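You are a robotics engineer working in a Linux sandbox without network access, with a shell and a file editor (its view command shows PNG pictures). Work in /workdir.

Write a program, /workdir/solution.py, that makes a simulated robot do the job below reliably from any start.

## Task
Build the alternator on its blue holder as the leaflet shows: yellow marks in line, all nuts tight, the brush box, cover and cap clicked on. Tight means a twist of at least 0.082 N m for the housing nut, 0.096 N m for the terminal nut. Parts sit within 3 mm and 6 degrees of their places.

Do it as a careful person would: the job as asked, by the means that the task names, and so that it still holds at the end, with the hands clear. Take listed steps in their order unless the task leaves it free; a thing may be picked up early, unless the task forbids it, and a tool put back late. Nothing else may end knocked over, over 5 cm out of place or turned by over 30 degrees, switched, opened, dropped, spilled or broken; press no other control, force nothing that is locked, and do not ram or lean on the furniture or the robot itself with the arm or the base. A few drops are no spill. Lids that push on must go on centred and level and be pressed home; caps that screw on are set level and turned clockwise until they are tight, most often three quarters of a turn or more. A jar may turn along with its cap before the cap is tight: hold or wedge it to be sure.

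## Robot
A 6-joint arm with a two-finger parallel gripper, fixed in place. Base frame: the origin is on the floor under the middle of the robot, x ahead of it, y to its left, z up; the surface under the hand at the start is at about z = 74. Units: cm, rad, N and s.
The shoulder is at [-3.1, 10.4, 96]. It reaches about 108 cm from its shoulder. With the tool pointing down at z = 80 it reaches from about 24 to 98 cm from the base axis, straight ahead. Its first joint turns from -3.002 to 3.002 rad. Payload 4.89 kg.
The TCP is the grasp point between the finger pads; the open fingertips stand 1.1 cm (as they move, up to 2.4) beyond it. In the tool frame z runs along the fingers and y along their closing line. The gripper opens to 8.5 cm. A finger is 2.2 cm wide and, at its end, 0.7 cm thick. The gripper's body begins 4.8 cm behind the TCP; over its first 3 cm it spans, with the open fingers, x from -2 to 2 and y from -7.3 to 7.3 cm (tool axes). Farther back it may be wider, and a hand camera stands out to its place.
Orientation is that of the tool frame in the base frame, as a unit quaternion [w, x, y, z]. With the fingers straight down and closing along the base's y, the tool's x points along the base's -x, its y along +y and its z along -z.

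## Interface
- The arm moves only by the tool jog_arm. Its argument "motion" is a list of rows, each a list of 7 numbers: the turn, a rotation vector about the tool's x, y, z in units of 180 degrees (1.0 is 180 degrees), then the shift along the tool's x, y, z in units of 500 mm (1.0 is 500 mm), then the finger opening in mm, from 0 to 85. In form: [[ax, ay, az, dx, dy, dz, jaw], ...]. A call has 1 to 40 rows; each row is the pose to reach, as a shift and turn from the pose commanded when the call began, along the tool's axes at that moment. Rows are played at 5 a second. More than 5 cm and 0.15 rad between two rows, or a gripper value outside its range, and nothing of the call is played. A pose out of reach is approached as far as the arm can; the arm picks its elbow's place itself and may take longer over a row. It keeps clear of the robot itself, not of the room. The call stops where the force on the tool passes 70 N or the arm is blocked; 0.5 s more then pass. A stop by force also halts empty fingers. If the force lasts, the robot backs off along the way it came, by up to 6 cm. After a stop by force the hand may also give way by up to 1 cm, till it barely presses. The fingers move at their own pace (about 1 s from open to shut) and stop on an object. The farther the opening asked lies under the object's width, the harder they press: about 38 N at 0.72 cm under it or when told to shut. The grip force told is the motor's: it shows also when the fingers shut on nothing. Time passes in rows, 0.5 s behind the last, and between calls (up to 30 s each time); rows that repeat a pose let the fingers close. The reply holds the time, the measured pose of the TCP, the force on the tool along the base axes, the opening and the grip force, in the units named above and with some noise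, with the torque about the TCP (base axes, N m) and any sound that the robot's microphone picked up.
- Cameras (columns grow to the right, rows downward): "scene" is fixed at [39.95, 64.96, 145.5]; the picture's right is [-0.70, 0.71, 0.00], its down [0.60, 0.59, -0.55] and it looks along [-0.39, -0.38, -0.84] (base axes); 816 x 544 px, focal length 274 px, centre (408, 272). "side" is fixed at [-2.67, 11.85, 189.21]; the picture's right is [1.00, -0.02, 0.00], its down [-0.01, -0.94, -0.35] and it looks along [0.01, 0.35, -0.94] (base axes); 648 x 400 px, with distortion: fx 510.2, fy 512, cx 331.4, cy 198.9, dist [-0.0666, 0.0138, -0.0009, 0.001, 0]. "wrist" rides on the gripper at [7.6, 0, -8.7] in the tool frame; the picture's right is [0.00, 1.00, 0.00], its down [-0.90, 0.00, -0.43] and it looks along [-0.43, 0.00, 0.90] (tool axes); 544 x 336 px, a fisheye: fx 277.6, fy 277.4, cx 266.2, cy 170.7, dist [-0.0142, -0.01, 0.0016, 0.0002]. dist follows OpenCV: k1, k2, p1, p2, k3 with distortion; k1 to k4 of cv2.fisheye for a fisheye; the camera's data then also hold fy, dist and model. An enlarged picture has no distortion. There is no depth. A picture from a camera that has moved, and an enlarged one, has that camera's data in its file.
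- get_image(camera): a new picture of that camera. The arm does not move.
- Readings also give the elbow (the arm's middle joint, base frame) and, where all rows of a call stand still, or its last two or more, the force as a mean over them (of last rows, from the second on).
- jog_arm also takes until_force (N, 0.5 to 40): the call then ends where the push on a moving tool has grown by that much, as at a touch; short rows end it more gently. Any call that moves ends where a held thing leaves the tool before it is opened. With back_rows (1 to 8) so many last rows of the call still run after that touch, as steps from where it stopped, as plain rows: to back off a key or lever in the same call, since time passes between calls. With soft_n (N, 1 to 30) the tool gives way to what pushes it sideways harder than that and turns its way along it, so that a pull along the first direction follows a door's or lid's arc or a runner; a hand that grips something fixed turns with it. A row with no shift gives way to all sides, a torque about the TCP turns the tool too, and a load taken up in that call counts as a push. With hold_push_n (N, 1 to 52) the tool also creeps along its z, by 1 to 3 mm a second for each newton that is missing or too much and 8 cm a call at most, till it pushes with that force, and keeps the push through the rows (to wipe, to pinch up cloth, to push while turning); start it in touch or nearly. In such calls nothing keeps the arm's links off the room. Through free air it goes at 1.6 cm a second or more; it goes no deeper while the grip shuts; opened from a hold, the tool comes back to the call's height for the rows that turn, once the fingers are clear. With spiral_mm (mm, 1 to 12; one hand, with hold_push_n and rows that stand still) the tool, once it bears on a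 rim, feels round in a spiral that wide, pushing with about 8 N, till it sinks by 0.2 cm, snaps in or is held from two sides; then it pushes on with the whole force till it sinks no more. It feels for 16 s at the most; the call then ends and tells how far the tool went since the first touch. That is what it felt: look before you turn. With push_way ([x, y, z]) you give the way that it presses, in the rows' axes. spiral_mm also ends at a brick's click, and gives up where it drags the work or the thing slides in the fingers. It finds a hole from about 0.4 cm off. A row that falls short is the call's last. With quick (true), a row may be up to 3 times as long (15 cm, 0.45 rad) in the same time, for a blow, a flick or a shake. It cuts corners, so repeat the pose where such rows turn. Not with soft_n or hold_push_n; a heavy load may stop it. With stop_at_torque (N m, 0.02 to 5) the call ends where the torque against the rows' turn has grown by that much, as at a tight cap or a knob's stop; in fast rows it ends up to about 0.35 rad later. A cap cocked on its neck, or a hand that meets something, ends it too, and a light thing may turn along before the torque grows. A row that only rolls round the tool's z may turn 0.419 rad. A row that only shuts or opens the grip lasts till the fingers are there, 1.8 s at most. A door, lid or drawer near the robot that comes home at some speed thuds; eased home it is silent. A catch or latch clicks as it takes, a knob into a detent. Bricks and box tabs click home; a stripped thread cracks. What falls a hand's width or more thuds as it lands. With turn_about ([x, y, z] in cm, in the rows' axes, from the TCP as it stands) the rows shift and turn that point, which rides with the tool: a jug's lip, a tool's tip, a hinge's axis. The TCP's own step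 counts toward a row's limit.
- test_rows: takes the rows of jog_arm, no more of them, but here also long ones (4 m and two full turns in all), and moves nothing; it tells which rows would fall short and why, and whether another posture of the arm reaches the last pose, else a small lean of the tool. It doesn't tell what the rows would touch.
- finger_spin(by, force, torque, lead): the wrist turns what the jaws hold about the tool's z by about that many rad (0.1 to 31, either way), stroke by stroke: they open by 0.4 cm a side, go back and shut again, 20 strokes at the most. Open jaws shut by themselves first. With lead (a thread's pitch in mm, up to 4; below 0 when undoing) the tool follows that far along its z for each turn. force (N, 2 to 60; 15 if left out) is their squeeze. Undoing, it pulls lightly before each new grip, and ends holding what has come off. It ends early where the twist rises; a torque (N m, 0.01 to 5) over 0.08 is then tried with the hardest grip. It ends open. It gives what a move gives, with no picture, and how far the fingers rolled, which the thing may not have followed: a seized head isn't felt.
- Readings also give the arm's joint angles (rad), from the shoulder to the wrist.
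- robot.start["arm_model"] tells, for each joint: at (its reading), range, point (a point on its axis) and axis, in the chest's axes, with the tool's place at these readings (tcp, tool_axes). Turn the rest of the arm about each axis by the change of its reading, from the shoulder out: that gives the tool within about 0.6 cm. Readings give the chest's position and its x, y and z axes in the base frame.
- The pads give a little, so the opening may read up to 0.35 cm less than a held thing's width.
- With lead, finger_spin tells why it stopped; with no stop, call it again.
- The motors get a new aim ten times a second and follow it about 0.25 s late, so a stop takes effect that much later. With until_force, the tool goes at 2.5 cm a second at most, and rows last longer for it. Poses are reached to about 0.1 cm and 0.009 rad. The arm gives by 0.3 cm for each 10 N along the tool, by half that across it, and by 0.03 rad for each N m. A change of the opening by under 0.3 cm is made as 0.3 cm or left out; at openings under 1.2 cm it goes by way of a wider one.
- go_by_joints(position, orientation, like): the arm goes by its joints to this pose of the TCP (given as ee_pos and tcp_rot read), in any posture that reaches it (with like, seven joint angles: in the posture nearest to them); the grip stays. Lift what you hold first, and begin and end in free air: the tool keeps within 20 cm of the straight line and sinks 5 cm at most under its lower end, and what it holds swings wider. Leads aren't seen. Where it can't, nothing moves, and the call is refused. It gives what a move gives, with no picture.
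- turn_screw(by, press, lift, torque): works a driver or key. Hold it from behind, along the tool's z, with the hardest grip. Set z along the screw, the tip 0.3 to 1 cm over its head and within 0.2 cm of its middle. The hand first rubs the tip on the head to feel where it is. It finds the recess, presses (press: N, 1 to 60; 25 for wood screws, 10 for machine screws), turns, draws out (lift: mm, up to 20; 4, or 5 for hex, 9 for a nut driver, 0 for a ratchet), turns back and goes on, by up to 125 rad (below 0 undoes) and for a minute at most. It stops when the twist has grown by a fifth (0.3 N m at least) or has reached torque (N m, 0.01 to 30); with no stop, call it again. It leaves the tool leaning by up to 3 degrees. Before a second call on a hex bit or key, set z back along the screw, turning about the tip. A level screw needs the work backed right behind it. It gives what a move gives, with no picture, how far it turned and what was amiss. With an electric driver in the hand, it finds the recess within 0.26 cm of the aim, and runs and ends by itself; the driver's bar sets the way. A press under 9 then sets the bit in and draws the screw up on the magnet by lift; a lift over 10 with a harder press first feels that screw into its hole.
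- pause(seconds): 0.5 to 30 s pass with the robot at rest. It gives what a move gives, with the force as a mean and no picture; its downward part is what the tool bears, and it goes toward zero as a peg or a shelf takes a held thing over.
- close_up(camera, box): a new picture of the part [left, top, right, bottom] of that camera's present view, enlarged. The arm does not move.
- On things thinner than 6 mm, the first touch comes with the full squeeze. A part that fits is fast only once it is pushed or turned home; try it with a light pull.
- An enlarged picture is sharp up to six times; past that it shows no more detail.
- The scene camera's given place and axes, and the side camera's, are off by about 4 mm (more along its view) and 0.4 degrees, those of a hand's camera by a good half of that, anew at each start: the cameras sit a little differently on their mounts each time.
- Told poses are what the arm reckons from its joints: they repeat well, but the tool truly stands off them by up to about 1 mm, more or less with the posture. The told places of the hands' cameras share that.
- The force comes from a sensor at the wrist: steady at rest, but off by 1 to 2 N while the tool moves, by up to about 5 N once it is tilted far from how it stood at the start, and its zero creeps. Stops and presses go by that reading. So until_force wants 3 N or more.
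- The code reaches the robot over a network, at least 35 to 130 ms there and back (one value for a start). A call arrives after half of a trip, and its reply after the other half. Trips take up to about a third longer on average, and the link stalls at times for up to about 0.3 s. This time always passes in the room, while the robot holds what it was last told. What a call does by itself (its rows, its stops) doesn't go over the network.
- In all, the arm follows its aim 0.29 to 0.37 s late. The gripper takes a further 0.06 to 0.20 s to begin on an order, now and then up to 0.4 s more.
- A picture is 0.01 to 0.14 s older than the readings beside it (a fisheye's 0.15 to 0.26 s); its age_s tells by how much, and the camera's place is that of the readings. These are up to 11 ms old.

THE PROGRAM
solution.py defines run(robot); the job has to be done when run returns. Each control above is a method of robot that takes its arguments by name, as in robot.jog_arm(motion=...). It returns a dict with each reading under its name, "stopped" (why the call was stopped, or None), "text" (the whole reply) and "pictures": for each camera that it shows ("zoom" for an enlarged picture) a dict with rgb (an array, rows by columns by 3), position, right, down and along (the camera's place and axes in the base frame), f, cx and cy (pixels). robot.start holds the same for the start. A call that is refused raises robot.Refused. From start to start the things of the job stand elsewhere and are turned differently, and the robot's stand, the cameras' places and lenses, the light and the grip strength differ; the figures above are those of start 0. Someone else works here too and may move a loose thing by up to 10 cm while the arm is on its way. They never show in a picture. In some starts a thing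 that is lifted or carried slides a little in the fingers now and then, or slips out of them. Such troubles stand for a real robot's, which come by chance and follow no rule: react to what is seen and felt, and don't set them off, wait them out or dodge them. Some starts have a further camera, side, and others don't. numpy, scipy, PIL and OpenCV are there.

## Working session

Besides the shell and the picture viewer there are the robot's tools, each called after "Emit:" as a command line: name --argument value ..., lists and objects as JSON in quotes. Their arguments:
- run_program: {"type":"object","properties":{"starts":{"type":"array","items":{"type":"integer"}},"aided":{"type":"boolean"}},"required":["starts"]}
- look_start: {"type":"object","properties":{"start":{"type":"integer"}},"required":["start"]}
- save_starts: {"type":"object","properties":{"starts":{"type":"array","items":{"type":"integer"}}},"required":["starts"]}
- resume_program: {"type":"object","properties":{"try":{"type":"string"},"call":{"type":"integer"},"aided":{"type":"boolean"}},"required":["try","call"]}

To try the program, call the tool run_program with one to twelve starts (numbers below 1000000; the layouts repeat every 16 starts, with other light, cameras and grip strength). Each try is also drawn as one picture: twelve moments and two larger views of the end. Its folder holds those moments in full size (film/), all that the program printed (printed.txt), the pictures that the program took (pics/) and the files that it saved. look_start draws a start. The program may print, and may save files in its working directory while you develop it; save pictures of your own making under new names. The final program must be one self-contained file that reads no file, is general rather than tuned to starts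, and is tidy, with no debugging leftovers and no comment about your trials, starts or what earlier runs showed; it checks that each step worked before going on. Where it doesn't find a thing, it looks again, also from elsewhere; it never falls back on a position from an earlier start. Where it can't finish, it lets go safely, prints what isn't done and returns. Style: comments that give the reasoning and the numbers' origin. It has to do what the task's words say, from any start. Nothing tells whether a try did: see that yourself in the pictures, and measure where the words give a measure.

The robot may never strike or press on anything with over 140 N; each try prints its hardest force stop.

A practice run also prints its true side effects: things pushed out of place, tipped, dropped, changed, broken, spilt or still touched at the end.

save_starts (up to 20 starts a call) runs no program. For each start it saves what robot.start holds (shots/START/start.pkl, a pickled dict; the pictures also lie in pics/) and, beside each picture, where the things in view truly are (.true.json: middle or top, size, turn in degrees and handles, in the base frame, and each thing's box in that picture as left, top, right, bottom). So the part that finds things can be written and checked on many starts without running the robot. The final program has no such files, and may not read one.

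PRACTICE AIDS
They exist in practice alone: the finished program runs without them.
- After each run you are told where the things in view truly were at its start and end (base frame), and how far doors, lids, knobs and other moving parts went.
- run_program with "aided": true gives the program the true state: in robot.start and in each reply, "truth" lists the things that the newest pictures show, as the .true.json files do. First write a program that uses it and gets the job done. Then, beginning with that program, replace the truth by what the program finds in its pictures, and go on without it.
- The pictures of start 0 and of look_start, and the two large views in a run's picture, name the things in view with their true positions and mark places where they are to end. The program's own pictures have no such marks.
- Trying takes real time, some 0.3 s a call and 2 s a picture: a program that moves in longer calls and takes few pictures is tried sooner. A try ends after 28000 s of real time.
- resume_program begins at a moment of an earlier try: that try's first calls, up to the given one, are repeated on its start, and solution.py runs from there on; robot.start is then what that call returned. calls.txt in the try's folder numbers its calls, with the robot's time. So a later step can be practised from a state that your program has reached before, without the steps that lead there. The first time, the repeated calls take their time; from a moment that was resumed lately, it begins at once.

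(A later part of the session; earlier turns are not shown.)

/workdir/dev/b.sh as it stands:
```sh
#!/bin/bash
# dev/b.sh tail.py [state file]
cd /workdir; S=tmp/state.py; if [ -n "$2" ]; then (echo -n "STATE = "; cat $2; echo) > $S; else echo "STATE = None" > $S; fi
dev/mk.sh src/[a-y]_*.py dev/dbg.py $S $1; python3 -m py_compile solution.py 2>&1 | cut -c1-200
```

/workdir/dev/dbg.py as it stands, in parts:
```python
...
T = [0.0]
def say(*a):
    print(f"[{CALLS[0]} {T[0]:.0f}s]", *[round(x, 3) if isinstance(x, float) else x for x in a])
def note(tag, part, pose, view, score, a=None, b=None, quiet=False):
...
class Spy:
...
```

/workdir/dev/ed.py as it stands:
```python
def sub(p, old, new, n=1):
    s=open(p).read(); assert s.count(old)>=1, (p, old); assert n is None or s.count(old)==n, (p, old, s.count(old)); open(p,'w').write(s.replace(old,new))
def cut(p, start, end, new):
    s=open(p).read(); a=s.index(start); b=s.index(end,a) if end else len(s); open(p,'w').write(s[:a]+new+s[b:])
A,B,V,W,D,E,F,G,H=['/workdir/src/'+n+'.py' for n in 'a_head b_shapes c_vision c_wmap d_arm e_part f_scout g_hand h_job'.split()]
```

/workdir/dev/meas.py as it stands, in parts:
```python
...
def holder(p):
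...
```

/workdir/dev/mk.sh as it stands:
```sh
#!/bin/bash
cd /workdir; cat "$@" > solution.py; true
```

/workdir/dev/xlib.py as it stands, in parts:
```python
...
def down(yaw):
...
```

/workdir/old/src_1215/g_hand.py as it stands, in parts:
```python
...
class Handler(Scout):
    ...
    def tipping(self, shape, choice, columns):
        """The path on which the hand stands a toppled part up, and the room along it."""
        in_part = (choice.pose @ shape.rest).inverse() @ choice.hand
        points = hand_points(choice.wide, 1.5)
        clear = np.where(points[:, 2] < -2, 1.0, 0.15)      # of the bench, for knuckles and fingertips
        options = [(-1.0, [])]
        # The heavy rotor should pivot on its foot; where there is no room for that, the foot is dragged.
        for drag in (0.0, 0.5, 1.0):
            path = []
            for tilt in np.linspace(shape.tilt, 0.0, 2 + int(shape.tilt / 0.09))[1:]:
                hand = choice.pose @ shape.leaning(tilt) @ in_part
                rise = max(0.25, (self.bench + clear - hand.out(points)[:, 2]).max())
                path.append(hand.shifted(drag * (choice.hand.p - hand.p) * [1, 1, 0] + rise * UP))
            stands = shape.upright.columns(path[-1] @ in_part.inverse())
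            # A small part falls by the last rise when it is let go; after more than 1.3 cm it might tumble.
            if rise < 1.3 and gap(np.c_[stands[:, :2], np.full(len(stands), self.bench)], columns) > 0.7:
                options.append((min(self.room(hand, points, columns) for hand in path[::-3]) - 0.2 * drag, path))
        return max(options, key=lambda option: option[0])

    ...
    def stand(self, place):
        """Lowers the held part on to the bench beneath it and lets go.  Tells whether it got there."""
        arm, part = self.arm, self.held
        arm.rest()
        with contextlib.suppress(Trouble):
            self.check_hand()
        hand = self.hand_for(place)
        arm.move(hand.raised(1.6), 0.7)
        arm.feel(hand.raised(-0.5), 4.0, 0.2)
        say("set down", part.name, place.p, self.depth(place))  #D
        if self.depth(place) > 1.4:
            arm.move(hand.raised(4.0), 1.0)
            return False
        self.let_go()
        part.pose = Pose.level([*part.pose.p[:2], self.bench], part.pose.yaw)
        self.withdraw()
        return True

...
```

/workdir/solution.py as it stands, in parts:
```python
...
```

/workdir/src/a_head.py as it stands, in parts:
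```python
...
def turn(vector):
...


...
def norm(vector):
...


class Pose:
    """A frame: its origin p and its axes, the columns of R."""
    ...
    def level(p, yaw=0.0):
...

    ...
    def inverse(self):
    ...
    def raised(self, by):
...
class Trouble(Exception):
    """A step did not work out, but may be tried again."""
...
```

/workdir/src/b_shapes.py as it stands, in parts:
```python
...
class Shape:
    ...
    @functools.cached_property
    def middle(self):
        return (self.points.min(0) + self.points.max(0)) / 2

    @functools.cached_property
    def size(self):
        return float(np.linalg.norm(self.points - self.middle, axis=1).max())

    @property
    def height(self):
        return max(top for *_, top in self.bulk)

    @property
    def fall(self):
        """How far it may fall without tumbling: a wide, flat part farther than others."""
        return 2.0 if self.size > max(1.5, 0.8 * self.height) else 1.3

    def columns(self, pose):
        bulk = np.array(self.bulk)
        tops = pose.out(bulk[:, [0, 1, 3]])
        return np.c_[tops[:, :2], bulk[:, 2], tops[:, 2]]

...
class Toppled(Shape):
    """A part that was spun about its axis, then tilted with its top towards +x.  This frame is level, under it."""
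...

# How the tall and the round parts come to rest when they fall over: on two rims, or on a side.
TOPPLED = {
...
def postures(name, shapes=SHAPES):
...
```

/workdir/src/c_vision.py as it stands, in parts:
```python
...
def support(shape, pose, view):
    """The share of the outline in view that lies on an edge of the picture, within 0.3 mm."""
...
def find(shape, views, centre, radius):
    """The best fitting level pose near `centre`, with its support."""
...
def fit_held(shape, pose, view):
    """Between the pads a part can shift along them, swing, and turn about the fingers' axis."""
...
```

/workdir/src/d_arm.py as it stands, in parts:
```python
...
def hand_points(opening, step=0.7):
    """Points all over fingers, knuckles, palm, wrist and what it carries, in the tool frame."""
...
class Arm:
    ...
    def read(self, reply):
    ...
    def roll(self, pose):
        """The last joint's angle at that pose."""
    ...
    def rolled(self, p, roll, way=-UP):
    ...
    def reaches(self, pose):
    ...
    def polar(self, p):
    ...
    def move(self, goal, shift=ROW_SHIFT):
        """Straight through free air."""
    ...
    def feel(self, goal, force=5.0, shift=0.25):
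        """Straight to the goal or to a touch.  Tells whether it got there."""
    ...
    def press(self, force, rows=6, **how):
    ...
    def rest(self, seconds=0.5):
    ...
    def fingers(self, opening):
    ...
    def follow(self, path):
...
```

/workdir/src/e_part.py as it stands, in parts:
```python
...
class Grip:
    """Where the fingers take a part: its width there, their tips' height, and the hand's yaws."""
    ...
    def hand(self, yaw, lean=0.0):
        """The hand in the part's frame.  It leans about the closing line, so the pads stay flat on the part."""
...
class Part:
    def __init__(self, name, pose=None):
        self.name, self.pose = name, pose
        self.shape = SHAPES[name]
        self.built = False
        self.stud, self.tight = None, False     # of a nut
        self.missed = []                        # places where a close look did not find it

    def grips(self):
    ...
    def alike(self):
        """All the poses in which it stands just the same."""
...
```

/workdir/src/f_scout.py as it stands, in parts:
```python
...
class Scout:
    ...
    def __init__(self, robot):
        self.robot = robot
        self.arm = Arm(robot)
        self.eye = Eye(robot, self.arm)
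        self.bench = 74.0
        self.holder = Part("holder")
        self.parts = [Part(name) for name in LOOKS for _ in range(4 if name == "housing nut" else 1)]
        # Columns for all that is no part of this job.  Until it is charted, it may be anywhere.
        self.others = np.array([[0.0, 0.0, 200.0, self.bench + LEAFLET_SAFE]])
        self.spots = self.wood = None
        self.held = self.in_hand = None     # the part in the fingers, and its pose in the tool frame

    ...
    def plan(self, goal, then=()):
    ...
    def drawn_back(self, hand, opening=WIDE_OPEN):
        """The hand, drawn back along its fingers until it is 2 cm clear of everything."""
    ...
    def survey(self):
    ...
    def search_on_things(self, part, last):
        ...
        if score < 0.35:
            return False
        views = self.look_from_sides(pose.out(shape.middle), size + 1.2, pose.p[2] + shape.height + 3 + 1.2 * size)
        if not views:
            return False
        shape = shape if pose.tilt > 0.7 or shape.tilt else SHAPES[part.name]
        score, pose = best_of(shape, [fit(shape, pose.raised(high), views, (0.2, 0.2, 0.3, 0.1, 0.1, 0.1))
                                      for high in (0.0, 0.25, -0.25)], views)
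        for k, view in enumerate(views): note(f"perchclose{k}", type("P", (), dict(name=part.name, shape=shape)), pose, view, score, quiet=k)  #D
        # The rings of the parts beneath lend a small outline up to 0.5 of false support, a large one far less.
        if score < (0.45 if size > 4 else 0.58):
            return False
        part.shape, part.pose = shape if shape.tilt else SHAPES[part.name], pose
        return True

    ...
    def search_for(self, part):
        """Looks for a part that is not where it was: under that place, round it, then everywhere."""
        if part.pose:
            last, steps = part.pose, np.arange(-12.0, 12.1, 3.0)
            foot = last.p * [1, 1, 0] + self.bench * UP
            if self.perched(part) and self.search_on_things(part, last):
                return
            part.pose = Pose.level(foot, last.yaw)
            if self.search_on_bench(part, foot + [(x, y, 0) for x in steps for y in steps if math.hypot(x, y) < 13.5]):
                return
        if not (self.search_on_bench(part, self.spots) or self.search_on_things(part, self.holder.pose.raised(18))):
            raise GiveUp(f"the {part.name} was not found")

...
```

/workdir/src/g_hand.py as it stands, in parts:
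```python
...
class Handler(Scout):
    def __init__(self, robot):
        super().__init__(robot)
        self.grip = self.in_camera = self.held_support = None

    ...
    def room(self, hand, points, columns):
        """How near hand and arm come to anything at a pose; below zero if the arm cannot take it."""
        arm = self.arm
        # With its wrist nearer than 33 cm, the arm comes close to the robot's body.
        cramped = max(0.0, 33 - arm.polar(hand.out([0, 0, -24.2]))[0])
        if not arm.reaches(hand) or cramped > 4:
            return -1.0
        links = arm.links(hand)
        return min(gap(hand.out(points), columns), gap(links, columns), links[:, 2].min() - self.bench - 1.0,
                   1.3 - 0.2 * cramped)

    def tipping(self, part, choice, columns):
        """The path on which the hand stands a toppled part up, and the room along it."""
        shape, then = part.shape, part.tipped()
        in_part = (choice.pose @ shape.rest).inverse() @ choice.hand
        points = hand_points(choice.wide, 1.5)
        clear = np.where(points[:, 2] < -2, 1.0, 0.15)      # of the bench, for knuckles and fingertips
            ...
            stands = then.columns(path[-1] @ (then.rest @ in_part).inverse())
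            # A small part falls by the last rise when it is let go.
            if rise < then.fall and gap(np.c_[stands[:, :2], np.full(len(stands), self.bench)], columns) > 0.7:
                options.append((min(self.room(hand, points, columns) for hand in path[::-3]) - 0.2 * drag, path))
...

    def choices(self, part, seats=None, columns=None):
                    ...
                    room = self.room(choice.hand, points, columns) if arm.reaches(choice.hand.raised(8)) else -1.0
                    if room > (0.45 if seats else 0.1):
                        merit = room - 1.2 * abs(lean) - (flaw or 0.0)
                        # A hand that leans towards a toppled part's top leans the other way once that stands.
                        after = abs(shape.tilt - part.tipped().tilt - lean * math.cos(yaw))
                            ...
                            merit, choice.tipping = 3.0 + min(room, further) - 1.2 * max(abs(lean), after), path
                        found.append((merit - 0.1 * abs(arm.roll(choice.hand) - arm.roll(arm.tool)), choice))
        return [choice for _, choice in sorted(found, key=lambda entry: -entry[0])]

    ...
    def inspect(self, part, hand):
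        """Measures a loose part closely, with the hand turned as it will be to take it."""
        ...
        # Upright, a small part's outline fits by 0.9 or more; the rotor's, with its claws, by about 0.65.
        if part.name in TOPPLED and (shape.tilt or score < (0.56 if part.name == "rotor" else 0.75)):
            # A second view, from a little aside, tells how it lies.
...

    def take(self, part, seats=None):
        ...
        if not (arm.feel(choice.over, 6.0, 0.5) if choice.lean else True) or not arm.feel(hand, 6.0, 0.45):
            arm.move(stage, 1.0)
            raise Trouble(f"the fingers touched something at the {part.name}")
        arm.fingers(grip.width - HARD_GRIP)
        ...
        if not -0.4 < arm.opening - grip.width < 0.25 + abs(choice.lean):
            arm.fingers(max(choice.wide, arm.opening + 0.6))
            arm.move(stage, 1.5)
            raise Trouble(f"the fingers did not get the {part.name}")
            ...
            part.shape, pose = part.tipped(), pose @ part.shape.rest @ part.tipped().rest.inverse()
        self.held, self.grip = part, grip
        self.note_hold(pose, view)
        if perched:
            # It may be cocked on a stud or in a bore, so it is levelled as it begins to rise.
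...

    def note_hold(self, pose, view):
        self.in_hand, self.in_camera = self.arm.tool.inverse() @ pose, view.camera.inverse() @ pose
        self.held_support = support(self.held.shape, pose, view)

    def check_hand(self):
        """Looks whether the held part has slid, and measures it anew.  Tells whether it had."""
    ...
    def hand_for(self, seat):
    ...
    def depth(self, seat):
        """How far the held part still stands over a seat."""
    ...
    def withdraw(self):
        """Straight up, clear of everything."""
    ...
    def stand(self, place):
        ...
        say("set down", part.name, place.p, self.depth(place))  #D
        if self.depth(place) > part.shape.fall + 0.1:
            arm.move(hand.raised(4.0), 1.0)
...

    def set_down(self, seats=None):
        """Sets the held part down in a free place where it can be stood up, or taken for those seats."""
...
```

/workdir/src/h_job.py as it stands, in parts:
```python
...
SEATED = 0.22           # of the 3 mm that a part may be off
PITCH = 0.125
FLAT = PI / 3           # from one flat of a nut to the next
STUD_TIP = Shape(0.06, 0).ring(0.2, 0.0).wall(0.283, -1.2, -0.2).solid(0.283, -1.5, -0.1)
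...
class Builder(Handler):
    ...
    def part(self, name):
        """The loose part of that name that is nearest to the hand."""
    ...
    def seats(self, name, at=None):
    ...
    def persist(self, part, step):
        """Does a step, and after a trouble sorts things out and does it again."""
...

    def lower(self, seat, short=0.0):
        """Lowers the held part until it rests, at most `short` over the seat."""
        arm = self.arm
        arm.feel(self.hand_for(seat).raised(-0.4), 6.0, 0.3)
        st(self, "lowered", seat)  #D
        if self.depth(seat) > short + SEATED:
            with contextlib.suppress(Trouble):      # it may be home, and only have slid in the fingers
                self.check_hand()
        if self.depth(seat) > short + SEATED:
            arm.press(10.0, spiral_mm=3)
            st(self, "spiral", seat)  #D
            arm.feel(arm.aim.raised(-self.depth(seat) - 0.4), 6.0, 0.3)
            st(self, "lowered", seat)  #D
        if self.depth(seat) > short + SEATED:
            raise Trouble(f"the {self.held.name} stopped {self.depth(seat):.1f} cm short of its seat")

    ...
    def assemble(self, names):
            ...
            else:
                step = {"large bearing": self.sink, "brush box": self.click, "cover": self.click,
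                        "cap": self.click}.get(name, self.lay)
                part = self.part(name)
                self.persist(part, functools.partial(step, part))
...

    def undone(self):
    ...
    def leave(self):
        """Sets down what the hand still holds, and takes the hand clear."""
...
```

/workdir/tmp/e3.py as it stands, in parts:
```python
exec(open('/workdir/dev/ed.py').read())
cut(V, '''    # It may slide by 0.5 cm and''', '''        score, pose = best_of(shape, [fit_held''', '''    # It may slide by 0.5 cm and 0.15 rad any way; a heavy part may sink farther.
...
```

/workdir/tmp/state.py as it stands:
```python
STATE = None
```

```bash
cd /workdir && cat > tmp/e4.py <<'E'
exec(open('/workdir/dev/ed.py').read())
# in-hand measuring
sub(G, "self.grip = self.in_camera = self.held_support = None", "self.grip = self.in_camera = self.bias = self.held_support = None")
sub(G, '''        self.held, self.grip = part, grip
        self.note_hold(pose, view)
''', '''        # Left free, the fit settles a hair beside the true pose.  It will do the same in later pictures.
        seen = fit_held(part.shape, pose, view)
        self.held, self.grip, self.bias = part, grip, seen.inverse() @ pose
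        self.note_hold(seen, view)
''')
sub(G, '''    def note_hold(self, pose, view):
        self.in_hand, self.in_camera = self.arm.tool.inverse() @ pose, view.camera.inverse() @ pose
        self.held_support = support(self.held.shape, pose, view)
''', '''    def note_hold(self, seen, view):
        self.in_hand, self.in_camera = self.arm.tool.inverse() @ seen @ self.bias, view.camera.inverse() @ seen
        self.held_support = support(self.held.shape, seen, view)
''')
# plain fall limits
cut(B, '''    @property
    def fall(self):''', '''    def columns(self, pose):''', '')
sub(G, '''            # A small part falls by the last rise when it is let go.
            if rise < then.fall and''', '''            # A small part falls by the last rise when it is let go; after more than 1.3 cm it might tumble.
            if rise < 1.3 and''')
sub(G, "if self.depth(place) > part.shape.fall + 0.1:", "if self.depth(place) > 1.4:")
# bench clearance, bumps
sub(G, '''        if not arm.reaches(hand) or cramped > 4:
            return -1.0
        links = arm.links(hand)
        return min(gap(hand.out(points), columns),''', '''        points = hand.out(points)
        if not arm.reaches(hand) or cramped > 4 or points[:, 2].min() < self.bench + 0.05:
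            return -1.0
        links = arm.links(hand)
        return min(gap(points, columns),''')
sub(G, '''                    if room > (0.45 if seats else 0.1):
                        merit = room - 1.2 * abs(lean) - (flaw or 0.0)
''', '''                    bumps = part.bumps(choice.hand)
                    if room > (0.45 if seats else 0.1) and bumps < 2:
                        merit = room - 1.2 * abs(lean) - (flaw or 0.0)
''')
sub(G, '''found.append((merit - 0.1 * abs(arm.roll(choice.hand) - arm.roll(arm.tool)), choice))''',
 '''merit -= bumps + 0.1 * abs(arm.roll(choice.hand) - arm.roll(arm.tool))
                        found.append((merit, choice))''')
sub(G, '''            arm.move(stage, 1.0)
            raise Trouble(f"the fingers touched''', '''            part.bumped.append(hand)
            arm.move(stage, 1.0)
            raise Trouble(f"the fingers touched''')
sub(G, '''            arm.fingers(max(choice.wide, arm.opening + 0.6))
''', '''            part.bumped.append(hand)
            arm.fingers(max(choice.wide, arm.opening + 0.6))
''')
sub(E, '''        self.missed = []                        # places where a close look did not find it
''', '''        self.lost = False                       # whether it had to be searched for, and so may lie any way up
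        self.missed = []                        # places where a close look did not find it
        self.bumped = []                        # poses of the hand in which the fingers did not get it

    def bumps(self, hand):
        """How often the hand has failed in about that pose, or in the one turned by half a turn."""
        return sum(norm(hand.p - old.p) < 0.7 and abs(np.diag(hand.R.T @ old.R)).min() > 0.96 for old in self.bumped)
''')
sub(G, "(shape.tilt or score < (0.56", "(part.lost or shape.tilt or score < (0.56")
sub(F, '''        if part.pose:
            last, steps''', '''        part.lost = True
        if part.pose:
            last, steps''')
# level preference
sub(F, '''        for k, view in enumerate(views): note(f"perchclose{k}"''', '''        # Most things come to rest level, and an outline says little about a tilt round its own axis.
        middle, levels = pose.out(shape.middle), []
        for posture, high in itertools.product(postures(part.name), (0.0, 0.25, -0.25)):
            foot = middle + (high - posture.middle[2]) * UP
            foot[2] = foot[2] if foot[2] > self.bench + 0.35 else self.bench
            levels.append((*find(posture, views, foot, 0.3 + norm(posture.middle[:2])), posture))
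        say("levels", round(score, 2), round(pose.tilt, 2), shape.tilt, [(round(s, 2), round(p.p[2] - self.bench, 2), round(q.tilt, 2)) for s, p, q in levels])  #D
        score, pose, shape = max([(score - 0.05, pose, shape)] + levels, key=lambda entry: entry[0])
        for k, view in enumerate(views): note(f"perchclose{k}"''')
sub(F, "if score < (0.45 if size > 4 else 0.58):", "if score < (0.4 if size > 4 else 0.53):")
sub(F, "        self.bench = 74.0\n", "        self.bench = 74.0       # as the task tells, until the fingers have felt it\n")
# lowering
cut(H, '''    def lower(self, seat, short=0.0):''', '''            arm.press(10.0, spiral_mm=3)''', '''    def lower(self, seat, short=0.0):
        """Lowers the held part until it rests, at most `short` over the seat."""
        arm = self.arm
        arm.feel(self.hand_for(seat).raised(-0.4), 6.0, 0.3)
        st(self, "lowered", seat)  #D
        # It may have slid on the way down, and a click cannot be undone.
        if self.depth(seat) > short + SEATED or self.held.name in CLICKS:
            with contextlib.suppress(Trouble):
                if self.check_hand() and (self.depth(seat) > short + SEATED or self.held.name in CLICKS):
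                    arm.move(self.hand_for(seat).raised(self.depth(seat) + 0.4), 0.3)
                    arm.feel(self.hand_for(seat).raised(-0.4), 6.0, 0.3)
                    st(self, "lowered again", seat)  #D
        if self.depth(seat) > short + SEATED:
''')
sub(H, '''PITCH = 0.125
''', '''CLICKS = ("brush box", "cover", "cap")
PITCH = 0.125
''')
sub(H, '''                step = {"large bearing": self.sink, "brush box": self.click, "cover": self.click,
                        "cap": self.click}.get(name, self.lay)
''', '''                step = self.click if name in CLICKS else self.sink if name == "large bearing" else self.lay
''')
sub(B, "# How the tall and the round parts come to rest when they fall over: on two rims, or on a side.", "# How the tall and the small parts come to rest when they fall over: on two rims, on a side or upside down.")
E
python3 tmp/e4.py; grep -n "def lower" -A22 src/h_job.py
```

```text
139:    def lower(self, seat, short=0.0):
140-        """Lowers the held part until it rests, at most `short` over the seat."""
141-        arm = self.arm
142-        arm.feel(self.hand_for(seat).raised(-0.4), 6.0, 0.3)
143-        st(self, "lowered", seat)  #D
144-        # It may have slid on the way down, and a click cannot be undone.
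145-        if self.depth(seat) > short + SEATED or self.held.name in CLICKS:
146-            with contextlib.suppress(Trouble):
147-                if self.check_hand() and (self.depth(seat) > short + SEATED or self.held.name in CLICKS):
148-                    arm.move(self.hand_for(seat).raised(self.depth(seat) + 0.4), 0.3)
149-                    arm.feel(self.hand_for(seat).raised(-0.4), 6.0, 0.3)
150-                    st(self, "lowered again", seat)  #D
151-        if self.depth(seat) > short + SEATED:
152-            arm.press(10.0, spiral_mm=3)
153-            st(self, "spiral", seat)  #D
154-            arm.feel(arm.aim.raised(-self.depth(seat) - 0.4), 6.0, 0.3)
155-            st(self, "lowered", seat)  #D
156-        if self.depth(seat) > short + SEATED:
157-            raise Trouble(f"the {self.held.name} stopped {self.depth(seat):.1f} cm short of its seat")
158-
159-    def push(self, part, seat, force):
160-        """Presses on the part's middle with the shut fingers.  Tells how far it then stood over its seat."""
161-        arm = self.arm
```

```bash
cd /workdir && cat > tmp/e5.py <<'E'
exec(open('/workdir/dev/ed.py').read())
sub(H, "if self.check_hand() and (self.depth(seat) > short + SEATED or self.held.name in CLICKS):", "if self.check_hand():")
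E
python3 tmp/e5.py; cat > dev/r8.py <<'E'
import random
TRUE = {"stator": "wound stator", "rotor": "small rotor", "sleeve": "bearing sleeve", "rectifier": "small rectifier", "regulator": "blue regulator", "bush": "terminal bush", "cover": "end cover", "cap": "terminal cap"}
def tell(w, part):
    r = w.robot.get_image(camera="wrist"); t = r.get("truth") or []; t = t["things"] if isinstance(t, dict) else t
    say("TRUE", [{k: v for k, v in x.items() if k in ("centre", "tilt", "yaw", "turn", "foot_top_z")} for x in t if x["name"] == TRUE.get(part.name, part.name)])
def flip(w, part, then):
    arm, now = w.arm, part.shape
    width, point = TOPPLED_GRIPS[part.name]
    cols, pts, options = w.columns(but=part), hand_points(round(width + 1.6, 1), 1.5), []
    for pose in part.alike():
        own = pose @ now.rest
        axis = own.R @ then.rest.R.T @ [0, 1, 0]
        c = own.out(point)
        F = Pose.level([*c[:2], w.bench], math.atan2(axis[1], axis[0]) - PI / 2)
        for yaw, lean in ((0, -0.78), (PI, 0.78)):
            grip = Grip(width, max(0.15, c[2] - w.bench - 1.0), spare=1.6)
            hand = F @ grip.hand(yaw, lean)
            path = [Pose(c + 3 * UP, turn(a * axis)) @ Pose(-c) @ hand for a in np.linspace(0, PI / 2, 18)]
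            room = min(w.room(h, pts, cols) for h in [hand, path[8], path[-1].raised(-1.5)])
            options.append((room, hand, path, grip, F))
    for room, hand, path, grip, F in sorted(options, key=lambda o: -o[0])[:5]:
        if room < 0.2: break
        arm.jaw = width + 1.6
        stage = w.drawn_back(hand.raised(1.5), arm.jaw)
        p = w.plan(stage, then=[hand] + path)
        if not p: continue
        arm.follow(p); arm.feel(hand.raised(1.5), 6.0, 0.5); arm.feel(hand, 6.0, 0.45); arm.fingers(width - HARD_GRIP)
        arm.move(path[0], 1.0); arm.follow(path); arm.feel(arm.aim.raised(-5), 4.0, 0.25); arm.fingers(width + 1.6)
        part.shape, part.pose, part.lost = then, F, True
        w.withdraw(); say("FLIPPED", part.name, then.tilt); tell(w, part)
        w.inspect(part, arm.rolled(F.p + UP, 0.5))
        say("SEEN", part.name, part.shape.tilt)
        return True
    return False
def run(robot):
    robot = Spy(robot)
    w = Builder(robot)
    w.survey(); w.stack, w.holder.built = w.holder.pose, True
    for name in ("sleeve", "regulator", "brush box", "bush", "cap"):
        part = w.part(name); last = TOPPLED[name][-1]
        try:
            for k in range(2):
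                w.persist(part, functools.partial(w.shift, part, None)) if k or not 42 < w.arm.polar(part.pose.p)[0] < 75 else None
                w.inspect(part, w.arm.rolled(part.pose.p + UP, 0.5))
                if flip(w, part, last.halfway): break
            if part.shape.tilt and part.shape.tilt < 2:
                flip(w, part, Toppled(part.shape.upright, PI, part.shape.spin))
            say("RECOVER", name, part.shape.tilt); part.shape = SHAPES[name]
            w.search_for(part)
            w.persist(part, functools.partial(w.fetch, part, w.seats(name)))
            say("FETCHED", name); tell(w, part)
            w.set_down()
        except (Trouble, GiveUp, robot.Refused) as reason:
            say("FAILED", name, reason); w.leave()
    w.leave()
    print("." * 3000)
E
dev/b.sh dev/r8.py
```

```text
(no output)
```

Emit:
run_program --starts '[60,61,62,63]' --aided true

```text
start 60: the program ran to its end; ended at 579 s after 353 calls; force stops 0; side effects: none; picture: runs/044_start60/film.png
truly, at the start (base frame, cm): drive end housing middle [44.6, 23.7, 78.9], turned -3.0 degrees; large bearing middle [66.4, 7.5, 74.5], turned -110.0 degrees; wound stator middle [35.8, 78.4, 76.2], turned -154.0 degrees; small rotor middle [29.2, 57.4, 80.9], turned 112.0 degrees; small bearing middle [66.3, 19.6, 74.4], turned 119.0 degrees; bearing sleeve middle [78.8, 3.1, 74.5], turned -38.0 degrees; slip ring housing middle [34.3, 42.6, 79.0], turned 58.0 degrees; small rectifier middle [73.6, 32.4, 75.0], turned -90.0 degrees; blue regulator middle [63.6, 24.9, 75.0], turned -114.0 degrees; terminal bush middle [73.6, 1.2, 75.2], turned -155.0 degrees; housing nut middle [57.4, 49.7, 74.5], turned -144.0 degrees; housing nut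 middle [61.0, 46.1, 74.5], turned 67.0 degrees; housing nut middle [65.3, 14.2, 74.5], turned -90.0 degrees; housing nut middle [83.4, 30.4, 74.5], turned 65.0 degrees; brush box middle [73.9, 15.6, 75.0], turned -168.0 degrees; end cover middle [91.9, 20.4, 76.3], turned 126.0 degrees
truly, at the end (base frame, cm): drive end housing middle [44.6, 23.7, 78.9], turned -3.0 degrees; large bearing middle [66.4, 7.5, 74.5], turned -110.0 degrees; wound stator middle [35.8, 78.4, 76.2], turned -154.0 degrees; small rotor middle [29.2, 57.4, 80.9], turned 112.0 degrees; small bearing middle [66.3, 19.6, 74.4], turned 119.0 degrees; bearing sleeve middle [80.6, 7.9, 74.5], turned -93.0 degrees; slip ring housing middle [34.3, 42.6, 79.0], turned 58.0 degrees; small rectifier middle [73.6, 32.4, 75.0], turned -90.0 degrees; blue regulator middle [69.1, 26.0, 75.0], turned -116.0 degrees; terminal bush middle [72.7, 0.7, 74.9], turned 171.0 degrees; housing nut middle [57.4, 49.7, 74.5], turned -144.0 degrees; housing nut middle [61.0, 46.1, 74.5], turned 67.0 degrees; housing nut middle [65.3, 14.2, 74.5], turned -90.0 degrees; housing nut middle [83.4, 30.4, 74.5], turned 65.0 degrees; brush box middle [78.3, 19.2, 75.0], turned -166.0 degrees; end cover middle [91.9, 20.4, 76.3], turned 126.0 degrees
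................................................................................................................................................................................................................................................................................................................................................................................................................................................................................................................................................................................................................................................................................................................................................................................................................................................................................................................................................................................................................................................................................................................................................................................................................................................................................................................................................................................................................................................................................................................................................................................................................................................................................................................................................................................................................................................................................................................................................................................................................................................................................................................................................................................................................................................................................................................................................................................................................................................................................................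...................................................................................................

start 61: the program ran to its end; ended at 721 s after 474 calls; force stops 0; side effects: none; picture: runs/044_start61/film.png
truly, at the start (base frame, cm): drive end housing middle [24.0, 65.4, 78.9], turned 85.0 degrees; large bearing middle [33.2, 42.7, 74.5], turned -147.0 degrees; wound stator middle [1.7, 69.9, 76.2], turned 108.0 degrees; small rotor middle [42.1, 49.3, 80.9], turned 137.0 degrees; small bearing middle [93.9, 41.7, 74.4], turned -98.0 degrees; bearing sleeve middle [26.9, 47.5, 74.5], turned 22.0 degrees; slip ring housing middle [37.4, 86.5, 79.0], turned 116.0 degrees; small rectifier middle [65.9, 42.7, 75.0], turned -154.0 degrees; blue regulator middle [49.8, 16.4, 75.0], turned -3.0 degrees; terminal bush middle [52.9, 34.3, 75.2], turned -63.0 degrees; housing nut middle [56.5, 62.3, 74.5], turned 158.0 degrees; housing nut middle [76.6, 21.0, 74.5], turned 153.0 degrees; housing nut middle [56.8, 45.2, 74.5], turned 142.0 degrees; housing nut middle [58.6, 27.2, 74.5], turned 61.0 degrees; brush box middle [47.7, 37.4, 75.0], turned 97.0 degrees; end cover middle [80.1, 38.8, 76.3], turned -62.0 degrees
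truly, at the end (base frame, cm): drive end housing middle [24.0, 65.4, 78.9], turned 85.0 degrees; large bearing middle [33.2, 42.7, 74.5], turned -147.0 degrees; wound stator middle [1.7, 69.9, 76.2], turned 108.0 degrees; small rotor middle [42.1, 49.3, 80.9], turned 137.0 degrees; small bearing middle [93.9, 41.7, 74.4], turned -98.0 degrees; bearing sleeve middle [25.0, 49.5, 74.5], turned 70.0 degrees; slip ring housing middle [37.4, 86.5, 79.0], turned 116.0 degrees; small rectifier middle [65.9, 42.7, 75.0], turned -154.0 degrees; blue regulator middle [50.5, 15.7, 75.0], turned -11.0 degrees; terminal bush middle [52.6, 34.7, 75.2], turned 116.0 degrees; housing nut middle [56.5, 62.3, 74.5], turned 158.0 degrees; housing nut middle [76.6, 21.0, 74.5], turned 153.0 degrees; housing nut middle [56.8, 45.2, 74.5], turned 142.0 degrees; housing nut middle [58.6, 27.2, 74.5], turned 61.0 degrees; brush box middle [42.7, 36.9, 75.0], turned 100.0 degrees; end cover middle [80.1, 38.8, 76.3], turned -62.0 degrees
......................................................................................................................................................................................................................................................................................................................................................................................................................................................................................................................................................................................................................................................................................................................................................................................................................................................................................................................................................................................................................................................................................................................................................................................................................................................................................................................................................................................................................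.............................................................................................................................................................................................................................................................................................................................................................................................................................................................................................................................................................................................................................................................................................................................................................................................................................................................................................................................................................................................................................................................................................................................................................................

start 62: the program ran to its end; ended at 724 s after 461 calls; force stops 0; side effects: none; picture: runs/044_start62/film.png
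truly, at the start (base frame, cm): drive end housing middle [41.7, 25.0, 78.9], turned -132.0 degrees; large bearing middle [69.2, 49.5, 74.5], turned 97.0 degrees; wound stator middle [42.2, 72.9, 76.2], turned -18.0 degrees; small rotor middle [54.2, 53.0, 80.9], turned 179.0 degrees; small bearing middle [56.1, 5.6, 74.4], turned -137.0 degrees; bearing sleeve middle [54.3, 11.1, 74.5], turned -30.0 degrees; slip ring housing middle [37.8, 43.7, 79.0], turned -158.0 degrees; small rectifier middle [70.9, 24.4, 75.0], turned -115.0 degrees; blue regulator middle [79.7, 11.7, 75.0], turned 74.0 degrees; terminal bush middle [92.7, 38.7, 75.2], turned 143.0 degrees; housing nut middle [47.8, 39.1, 74.5], turned 89.0 degrees; housing nut middle [68.5, -1.4, 74.5], turned 141.0 degrees; housing nut middle [72.4, 7.6, 74.5], turned 91.0 degrees; housing nut middle [54.1, 28.4, 74.5], turned -99.0 degrees; brush box middle [86.5, 13.9, 75.0], turned 75.0 degrees; end cover middle [102.3, 28.5, 76.3], turned 140.0 degrees
truly, at the end (base frame, cm): drive end housing middle [41.7, 25.0, 78.9], turned -132.0 degrees; large bearing middle [69.2, 49.5, 74.5], turned 97.0 degrees; wound stator middle [42.2, 72.9, 76.2], turned -18.0 degrees; small rotor middle [54.2, 53.0, 80.9], turned 179.0 degrees; small bearing middle [56.1, 5.6, 74.4], turned -137.0 degrees; bearing sleeve middle [54.4, 15.9, 74.5], turned -17.0 degrees; slip ring housing middle [37.8, 43.7, 79.0], turned -158.0 degrees; small rectifier middle [70.9, 24.4, 75.0], turned -115.0 degrees; blue regulator middle [81.9, 22.2, 75.0], turned 81.0 degrees; terminal bush middle [77.7, 34.9, 75.2], turned 154.0 degrees; housing nut middle [47.8, 39.1, 74.5], turned 89.0 degrees; housing nut middle [68.5, -1.4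, 74.5], turned 141.0 degrees; housing nut middle [72.4, 7.6, 74.5], turned 91.0 degrees; housing nut middle [54.1, 28.4, 74.5], turned -99.0 degrees; brush box middle [84.7, 11.4, 75.0], turned 73.0 degrees; end cover middle [102.3, 28.5, 76.3], turned 140.0 degrees
....................................................................................................................................................................................................................................................................................................................................................................................................................................................................................................................................................................................................................................................................................................................................................................................................................................................................................................................................................................................................................................................................................................................................................................................................................................................................................................................................................................................................................................................................................................................................................................................................................................................................................................................................................................................................................................................................................................................................................................................................................................................................................................................................................................................................................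...............................................................................................................................................................................................................................................................................................................................................................................

start 63: the program ran to its end; ended at 422 s after 264 calls; force stops 0; side effects: none; picture: runs/044_start63/film.png
truly, at the start (base frame, cm): drive end housing middle [36.4, 42.1, 78.9], turned -46.0 degrees; large bearing middle [46.1, 8.1, 74.5], turned -145.0 degrees; wound stator middle [19.0, 71.6, 76.2], turned 81.0 degrees; small rotor middle [20.4, 48.3, 80.9], turned 77.0 degrees; small bearing middle [50.6, 28.3, 74.4], turned -115.0 degrees; bearing sleeve middle [62.1, 41.3, 74.5], turned -43.0 degrees; slip ring housing middle [34.9, 84.8, 79.0], turned 13.0 degrees; small rectifier middle [40.6, 17.8, 75.0], turned 174.0 degrees; blue regulator middle [70.6, 12.1, 75.0], turned -83.0 degrees; terminal bush middle [59.6, -1.1, 75.2], turned -19.0 degrees; housing nut middle [67.4, 42.8, 74.5], turned 123.0 degrees; housing nut middle [56.3, 50.4, 74.5], turned 118.0 degrees; housing nut middle [68.0, 28.9, 74.5], turned -6.0 degrees; housing nut middle [68.5, 18.9, 74.5], turned -54.0 degrees; brush box middle [86.0, 54.5, 75.0], turned 13.0 degrees; end cover middle [78.7, 28.1, 76.3], turned -49.0 degrees
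truly, at the end (base frame, cm): drive end housing middle [36.4, 42.1, 78.9], turned -46.0 degrees; large bearing middle [46.1, 8.1, 74.5], turned -145.0 degrees; wound stator middle [19.0, 71.6, 76.2], turned 81.0 degrees; small rotor middle [20.4, 48.3, 80.9], turned 77.0 degrees; small bearing middle [50.6, 28.3, 74.4], turned -115.0 degrees; bearing sleeve middle [59.5, 37.7, 74.5], turned -26.0 degrees; slip ring housing middle [34.9, 84.8, 79.0], turned 13.0 degrees; small rectifier middle [40.6, 17.8, 75.0], turned 174.0 degrees; blue regulator middle [65.9, 10.1, 75.0], turned -85.0 degrees; terminal bush middle [59.6, -1.1, 75.2], turned -19.0 degrees; housing nut middle [67.4, 42.8, 74.5], turned 123.0 degrees; housing nut middle [56.3, 50.4, 74.5], turned 118.0 degrees; housing nut middle [68.0, 28.9, 74.5], turned -6.0 degrees; housing nut middle [68.5, 18.9, 74.5], turned -54.0 degrees; brush box middle [59.5, 24.2, 75.0], turned 80.0 degrees; end cover middle [78.7, 28.1, 76.3], turned -49.0 degrees
........................................................................................................................................................................................................................................................................................................................................................................................................................................................................................................................................................................................................................................................................................................................................................................................................................................................................................................................................................................................................................................................................................................................................................................................................................................................................................................................................................................................................................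...........................................................................................................................................................................................................................................................................................................................................................................................................................................................................................................................................................................................................................................................................................................................................................................................................................................................................................................................................................................................................................................................................................................................................................................
```

```bash
cd /workdir; sed -i 's/^def say(\*a):/def say(*a):/; s/for x in a\])$/for x in a], file=open("log.txt", "a"))/' dev/dbg.py && grep -n "log.txt" dev/dbg.py; sed -i '/print("\." \*/d' dev/r7.py dev/r8.py; for s in 60 61 62 63; do echo == $s; grep -E "FLIPPED|SEEN|RECOVER|FETCHED|FAILED|Trying|look2|search" runs/044_start$s/printed.txt | sed -E 's/\[[0-9. -]+\] -?[0-9.]+ tilt 0.000//; s/^\[([0-9]+) [0-9]+s\]/\1/; s/\(array.*//' | cut -c1-90 | tr '\n' ';' | sed 's/3.141592653589793/PI/g; s/1.5707963267948966/H/g'; echo; done; grep TRUE runs/044_start60/printed.txt | head -3
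```

```text
6:    print(f"[{CALLS[0]} {T[0]:.0f}s]", *[round(x, 3) if isinstance(x, float) else x for x in a], file=open("log.txt", "a"))
== 60
67 FLIPPED sleeve 1.571;75 look2_1.6 sleeve  sup 0.75 ;75 SEEN sleeve 1.571;85 FLIPPED sleeve 3.142;93 look2_3.1 sleeve  sup 0.88 ;93 SEEN sleeve 3.142;93 RECOVER sleeve 3.142;96 search sleeve 0.0 ;102 look2_3.1 sleeve  sup 0.93 ;111 look2_3.1 sleeve  sup 0.76 ;133 look2_1.6 sleeve  sup 0.85 ;154 look2_0.0 sleeve  sup 0.99 ;159 FETCHED sleeve;176 look2_0.0 regulator  sup 0.84 ;Trying again: the fingers did not get the regulator.;193 look2_3.1 regulator  sup 0.11 ;Trying again: the regulator is not where it was.;200 search regulator 3.142 ;Trying again: the fingers cannot get at what seems to be the regulator.;207 search regulator 3.142 ;Trying again: the fingers cannot get at what seems to be the regulator.;213 search regulator 0.0 None;220 search regulator 0.0 None;240 search regulator 0.0 None;258 search regulator 0.0 None;270 FAILED regulator the regulator was not found;294 RECOVER brush box 0.0;297 search brush box 3.142 ;303 look2_0.0 brush box  sup 0.92 ;321 look2_0.0 brush box  sup 0.94 ;326 FETCHED brush box;347 FAILED bush the arm did not get through: out of reach;349 FAILED cap the arm cannot get to the cap;
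== 61
51 FLIPPED sleeve 1.571;59 look2_1.6 sleeve  sup 0.68 ;59 SEEN sleeve 1.571;69 FLIPPED sleeve 3.142;77 look2_3.1 sleeve  sup 0.89 ;77 SEEN sleeve 3.142;77 RECOVER sleeve 3.142;81 search sleeve 0.0 ;89 look2_3.1 sleeve  sup 0.93 ;98 look2_3.1 sleeve  sup 0.85 ;120 look2_1.6 sleeve  sup 0.78 ;142 look2_0.0 sleeve  sup 0.99 ;148 FETCHED sleeve;170 FLIPPED regulator 1.571;179 look2_1.6 regulator  sup 1.00 ;179 SEEN regulator 1.571;189 FLIPPED regulator 3.142;198 look2_3.1 regulator  sup 0.93 ;198 SEEN regulator 3.142;198 RECOVER regulator 3.142;202 search regulator 3.142 ;211 look2_3.1 regulator  sup 0.98 ;233 look2_1.6 regulator  sup 0.81 ;255 look2_0.0 regulator  sup 0.95 ;261 FETCHED regulator;294 RECOVER brush box 0.0;302 search brush box 3.142 ;311 look2_0.0 brush box  sup 0.91 ;331 look2_0.0 brush box  sup 0.92 ;336 FETCHED brush box;357 FLIPPED bush 1.571;365 look2_1.4 bush  sup 0.65 ;365 SEEN bush 1.35;375 FLIPPED bush 3.142;383 look2_3.1 bush  sup 0.82 ;383 SEEN bush 3.142;383 RECOVER bush 3.142;386 search bush 0.0 ;392 look2_3.1 bush  sup 0.79 ;401 look2_3.1 bush  sup 0.70 ;423 look2_1.4 bush  sup 0.89 ;444 look2_0.0 bush  sup 0.94 ;449 FETCHED bush;470 FAILED cap the arm did not get through: out of reach;
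== 62
49 FLIPPED sleeve 1.571;57 look2_1.6 sleeve  sup 0.63 ;57 SEEN sleeve 1.571;67 FLIPPED sleeve 3.142;75 look2_3.1 sleeve  sup 0.89 ;75 SEEN sleeve 3.142;75 RECOVER sleeve 3.142;79 search sleeve 0.0 ;88 look2_3.1 sleeve  sup 0.76 ;97 look2_3.1 sleeve  sup 0.84 ;119 look2_1.6 sleeve  sup 0.66 ;141 look2_0.0 sleeve  sup 0.92 ;147 FETCHED sleeve;178 RECOVER regulator 0.0;181 search regulator 3.142 ;187 look2_0.0 regulator  sup 0.87 ;205 look2_0.0 regulator  sup 0.66 ;210 FETCHED regulator;254 RECOVER brush box 0.0;261 search brush box 3.142 ;269 look2_0.0 brush box  sup 0.95 ;287 look2_0.0 brush box  sup 0.94 ;292 FETCHED brush box;334 FLIPPED bush 1.571;342 look2_1.4 bush  sup 0.70 ;342 SEEN bush 1.35;352 FLIPPED bush 3.142;360 look2_3.1 bush  sup 0.84 ;360 SEEN bush 3.142;360 RECOVER bush 3.142;363 search bush 0.0 ;369 look2_3.1 bush  sup 0.81 ;378 look2_3.1 bush  sup 0.70 ;400 look2_1.4 bush  sup 0.83 ;421 look2_0.0 bush  sup 0.92 ;426 FETCHED bush;447 FLIPPED cap 1.571;455 look2_1.6 cap  sup 0.15 ;455 FAILED cap the cap is not where it was;
== 63
51 FLIPPED sleeve 1.571;59 look2_1.6 sleeve  sup 0.62 ;59 SEEN sleeve 1.571;69 FLIPPED sleeve 3.142;77 look2_3.1 sleeve  sup 0.87 ;77 SEEN sleeve 3.142;77 RECOVER sleeve 3.142;80 search sleeve 0.0 ;86 look2_3.1 sleeve  sup 0.90 ;95 look2_3.1 sleeve  sup 0.77 ;117 look2_1.6 sleeve  sup 0.76 ;138 look2_0.0 sleeve  sup 0.99 ;143 FETCHED sleeve;163 look2_0.0 regulator  sup 0.64 ;182 RECOVER regulator 0.0;185 search regulator 3.142 ;191 look2_0.0 regulator  sup 0.71 ;209 look2_0.0 regulator  sup 0.96 ;214 FETCHED regulator;256 FAILED brush box the arm did not get through: out of reach;258 FAILED bush the arm cannot get to the bush;260 FAILED cap the arm cannot get to the cap;
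[68 132s] TRUE [{'centre': [80.5, 7.9, 75.6], 'yaw': 15.0, 'tilt': 90, 'foot_top_z': [73.3, 78.0]}]
[86 165s] TRUE [{'centre': [80.5, 7.9, 74.5], 'yaw': 56.0, 'tilt': 180, 'foot_top_z': [74.0, 74.9]}]
[160 266s] TRUE [{'centre': [81.6, 12.4, 77.0], 'yaw': -90.0, 'tilt': 0, 'foot_top_z': [76.5, 77.4]}]
```

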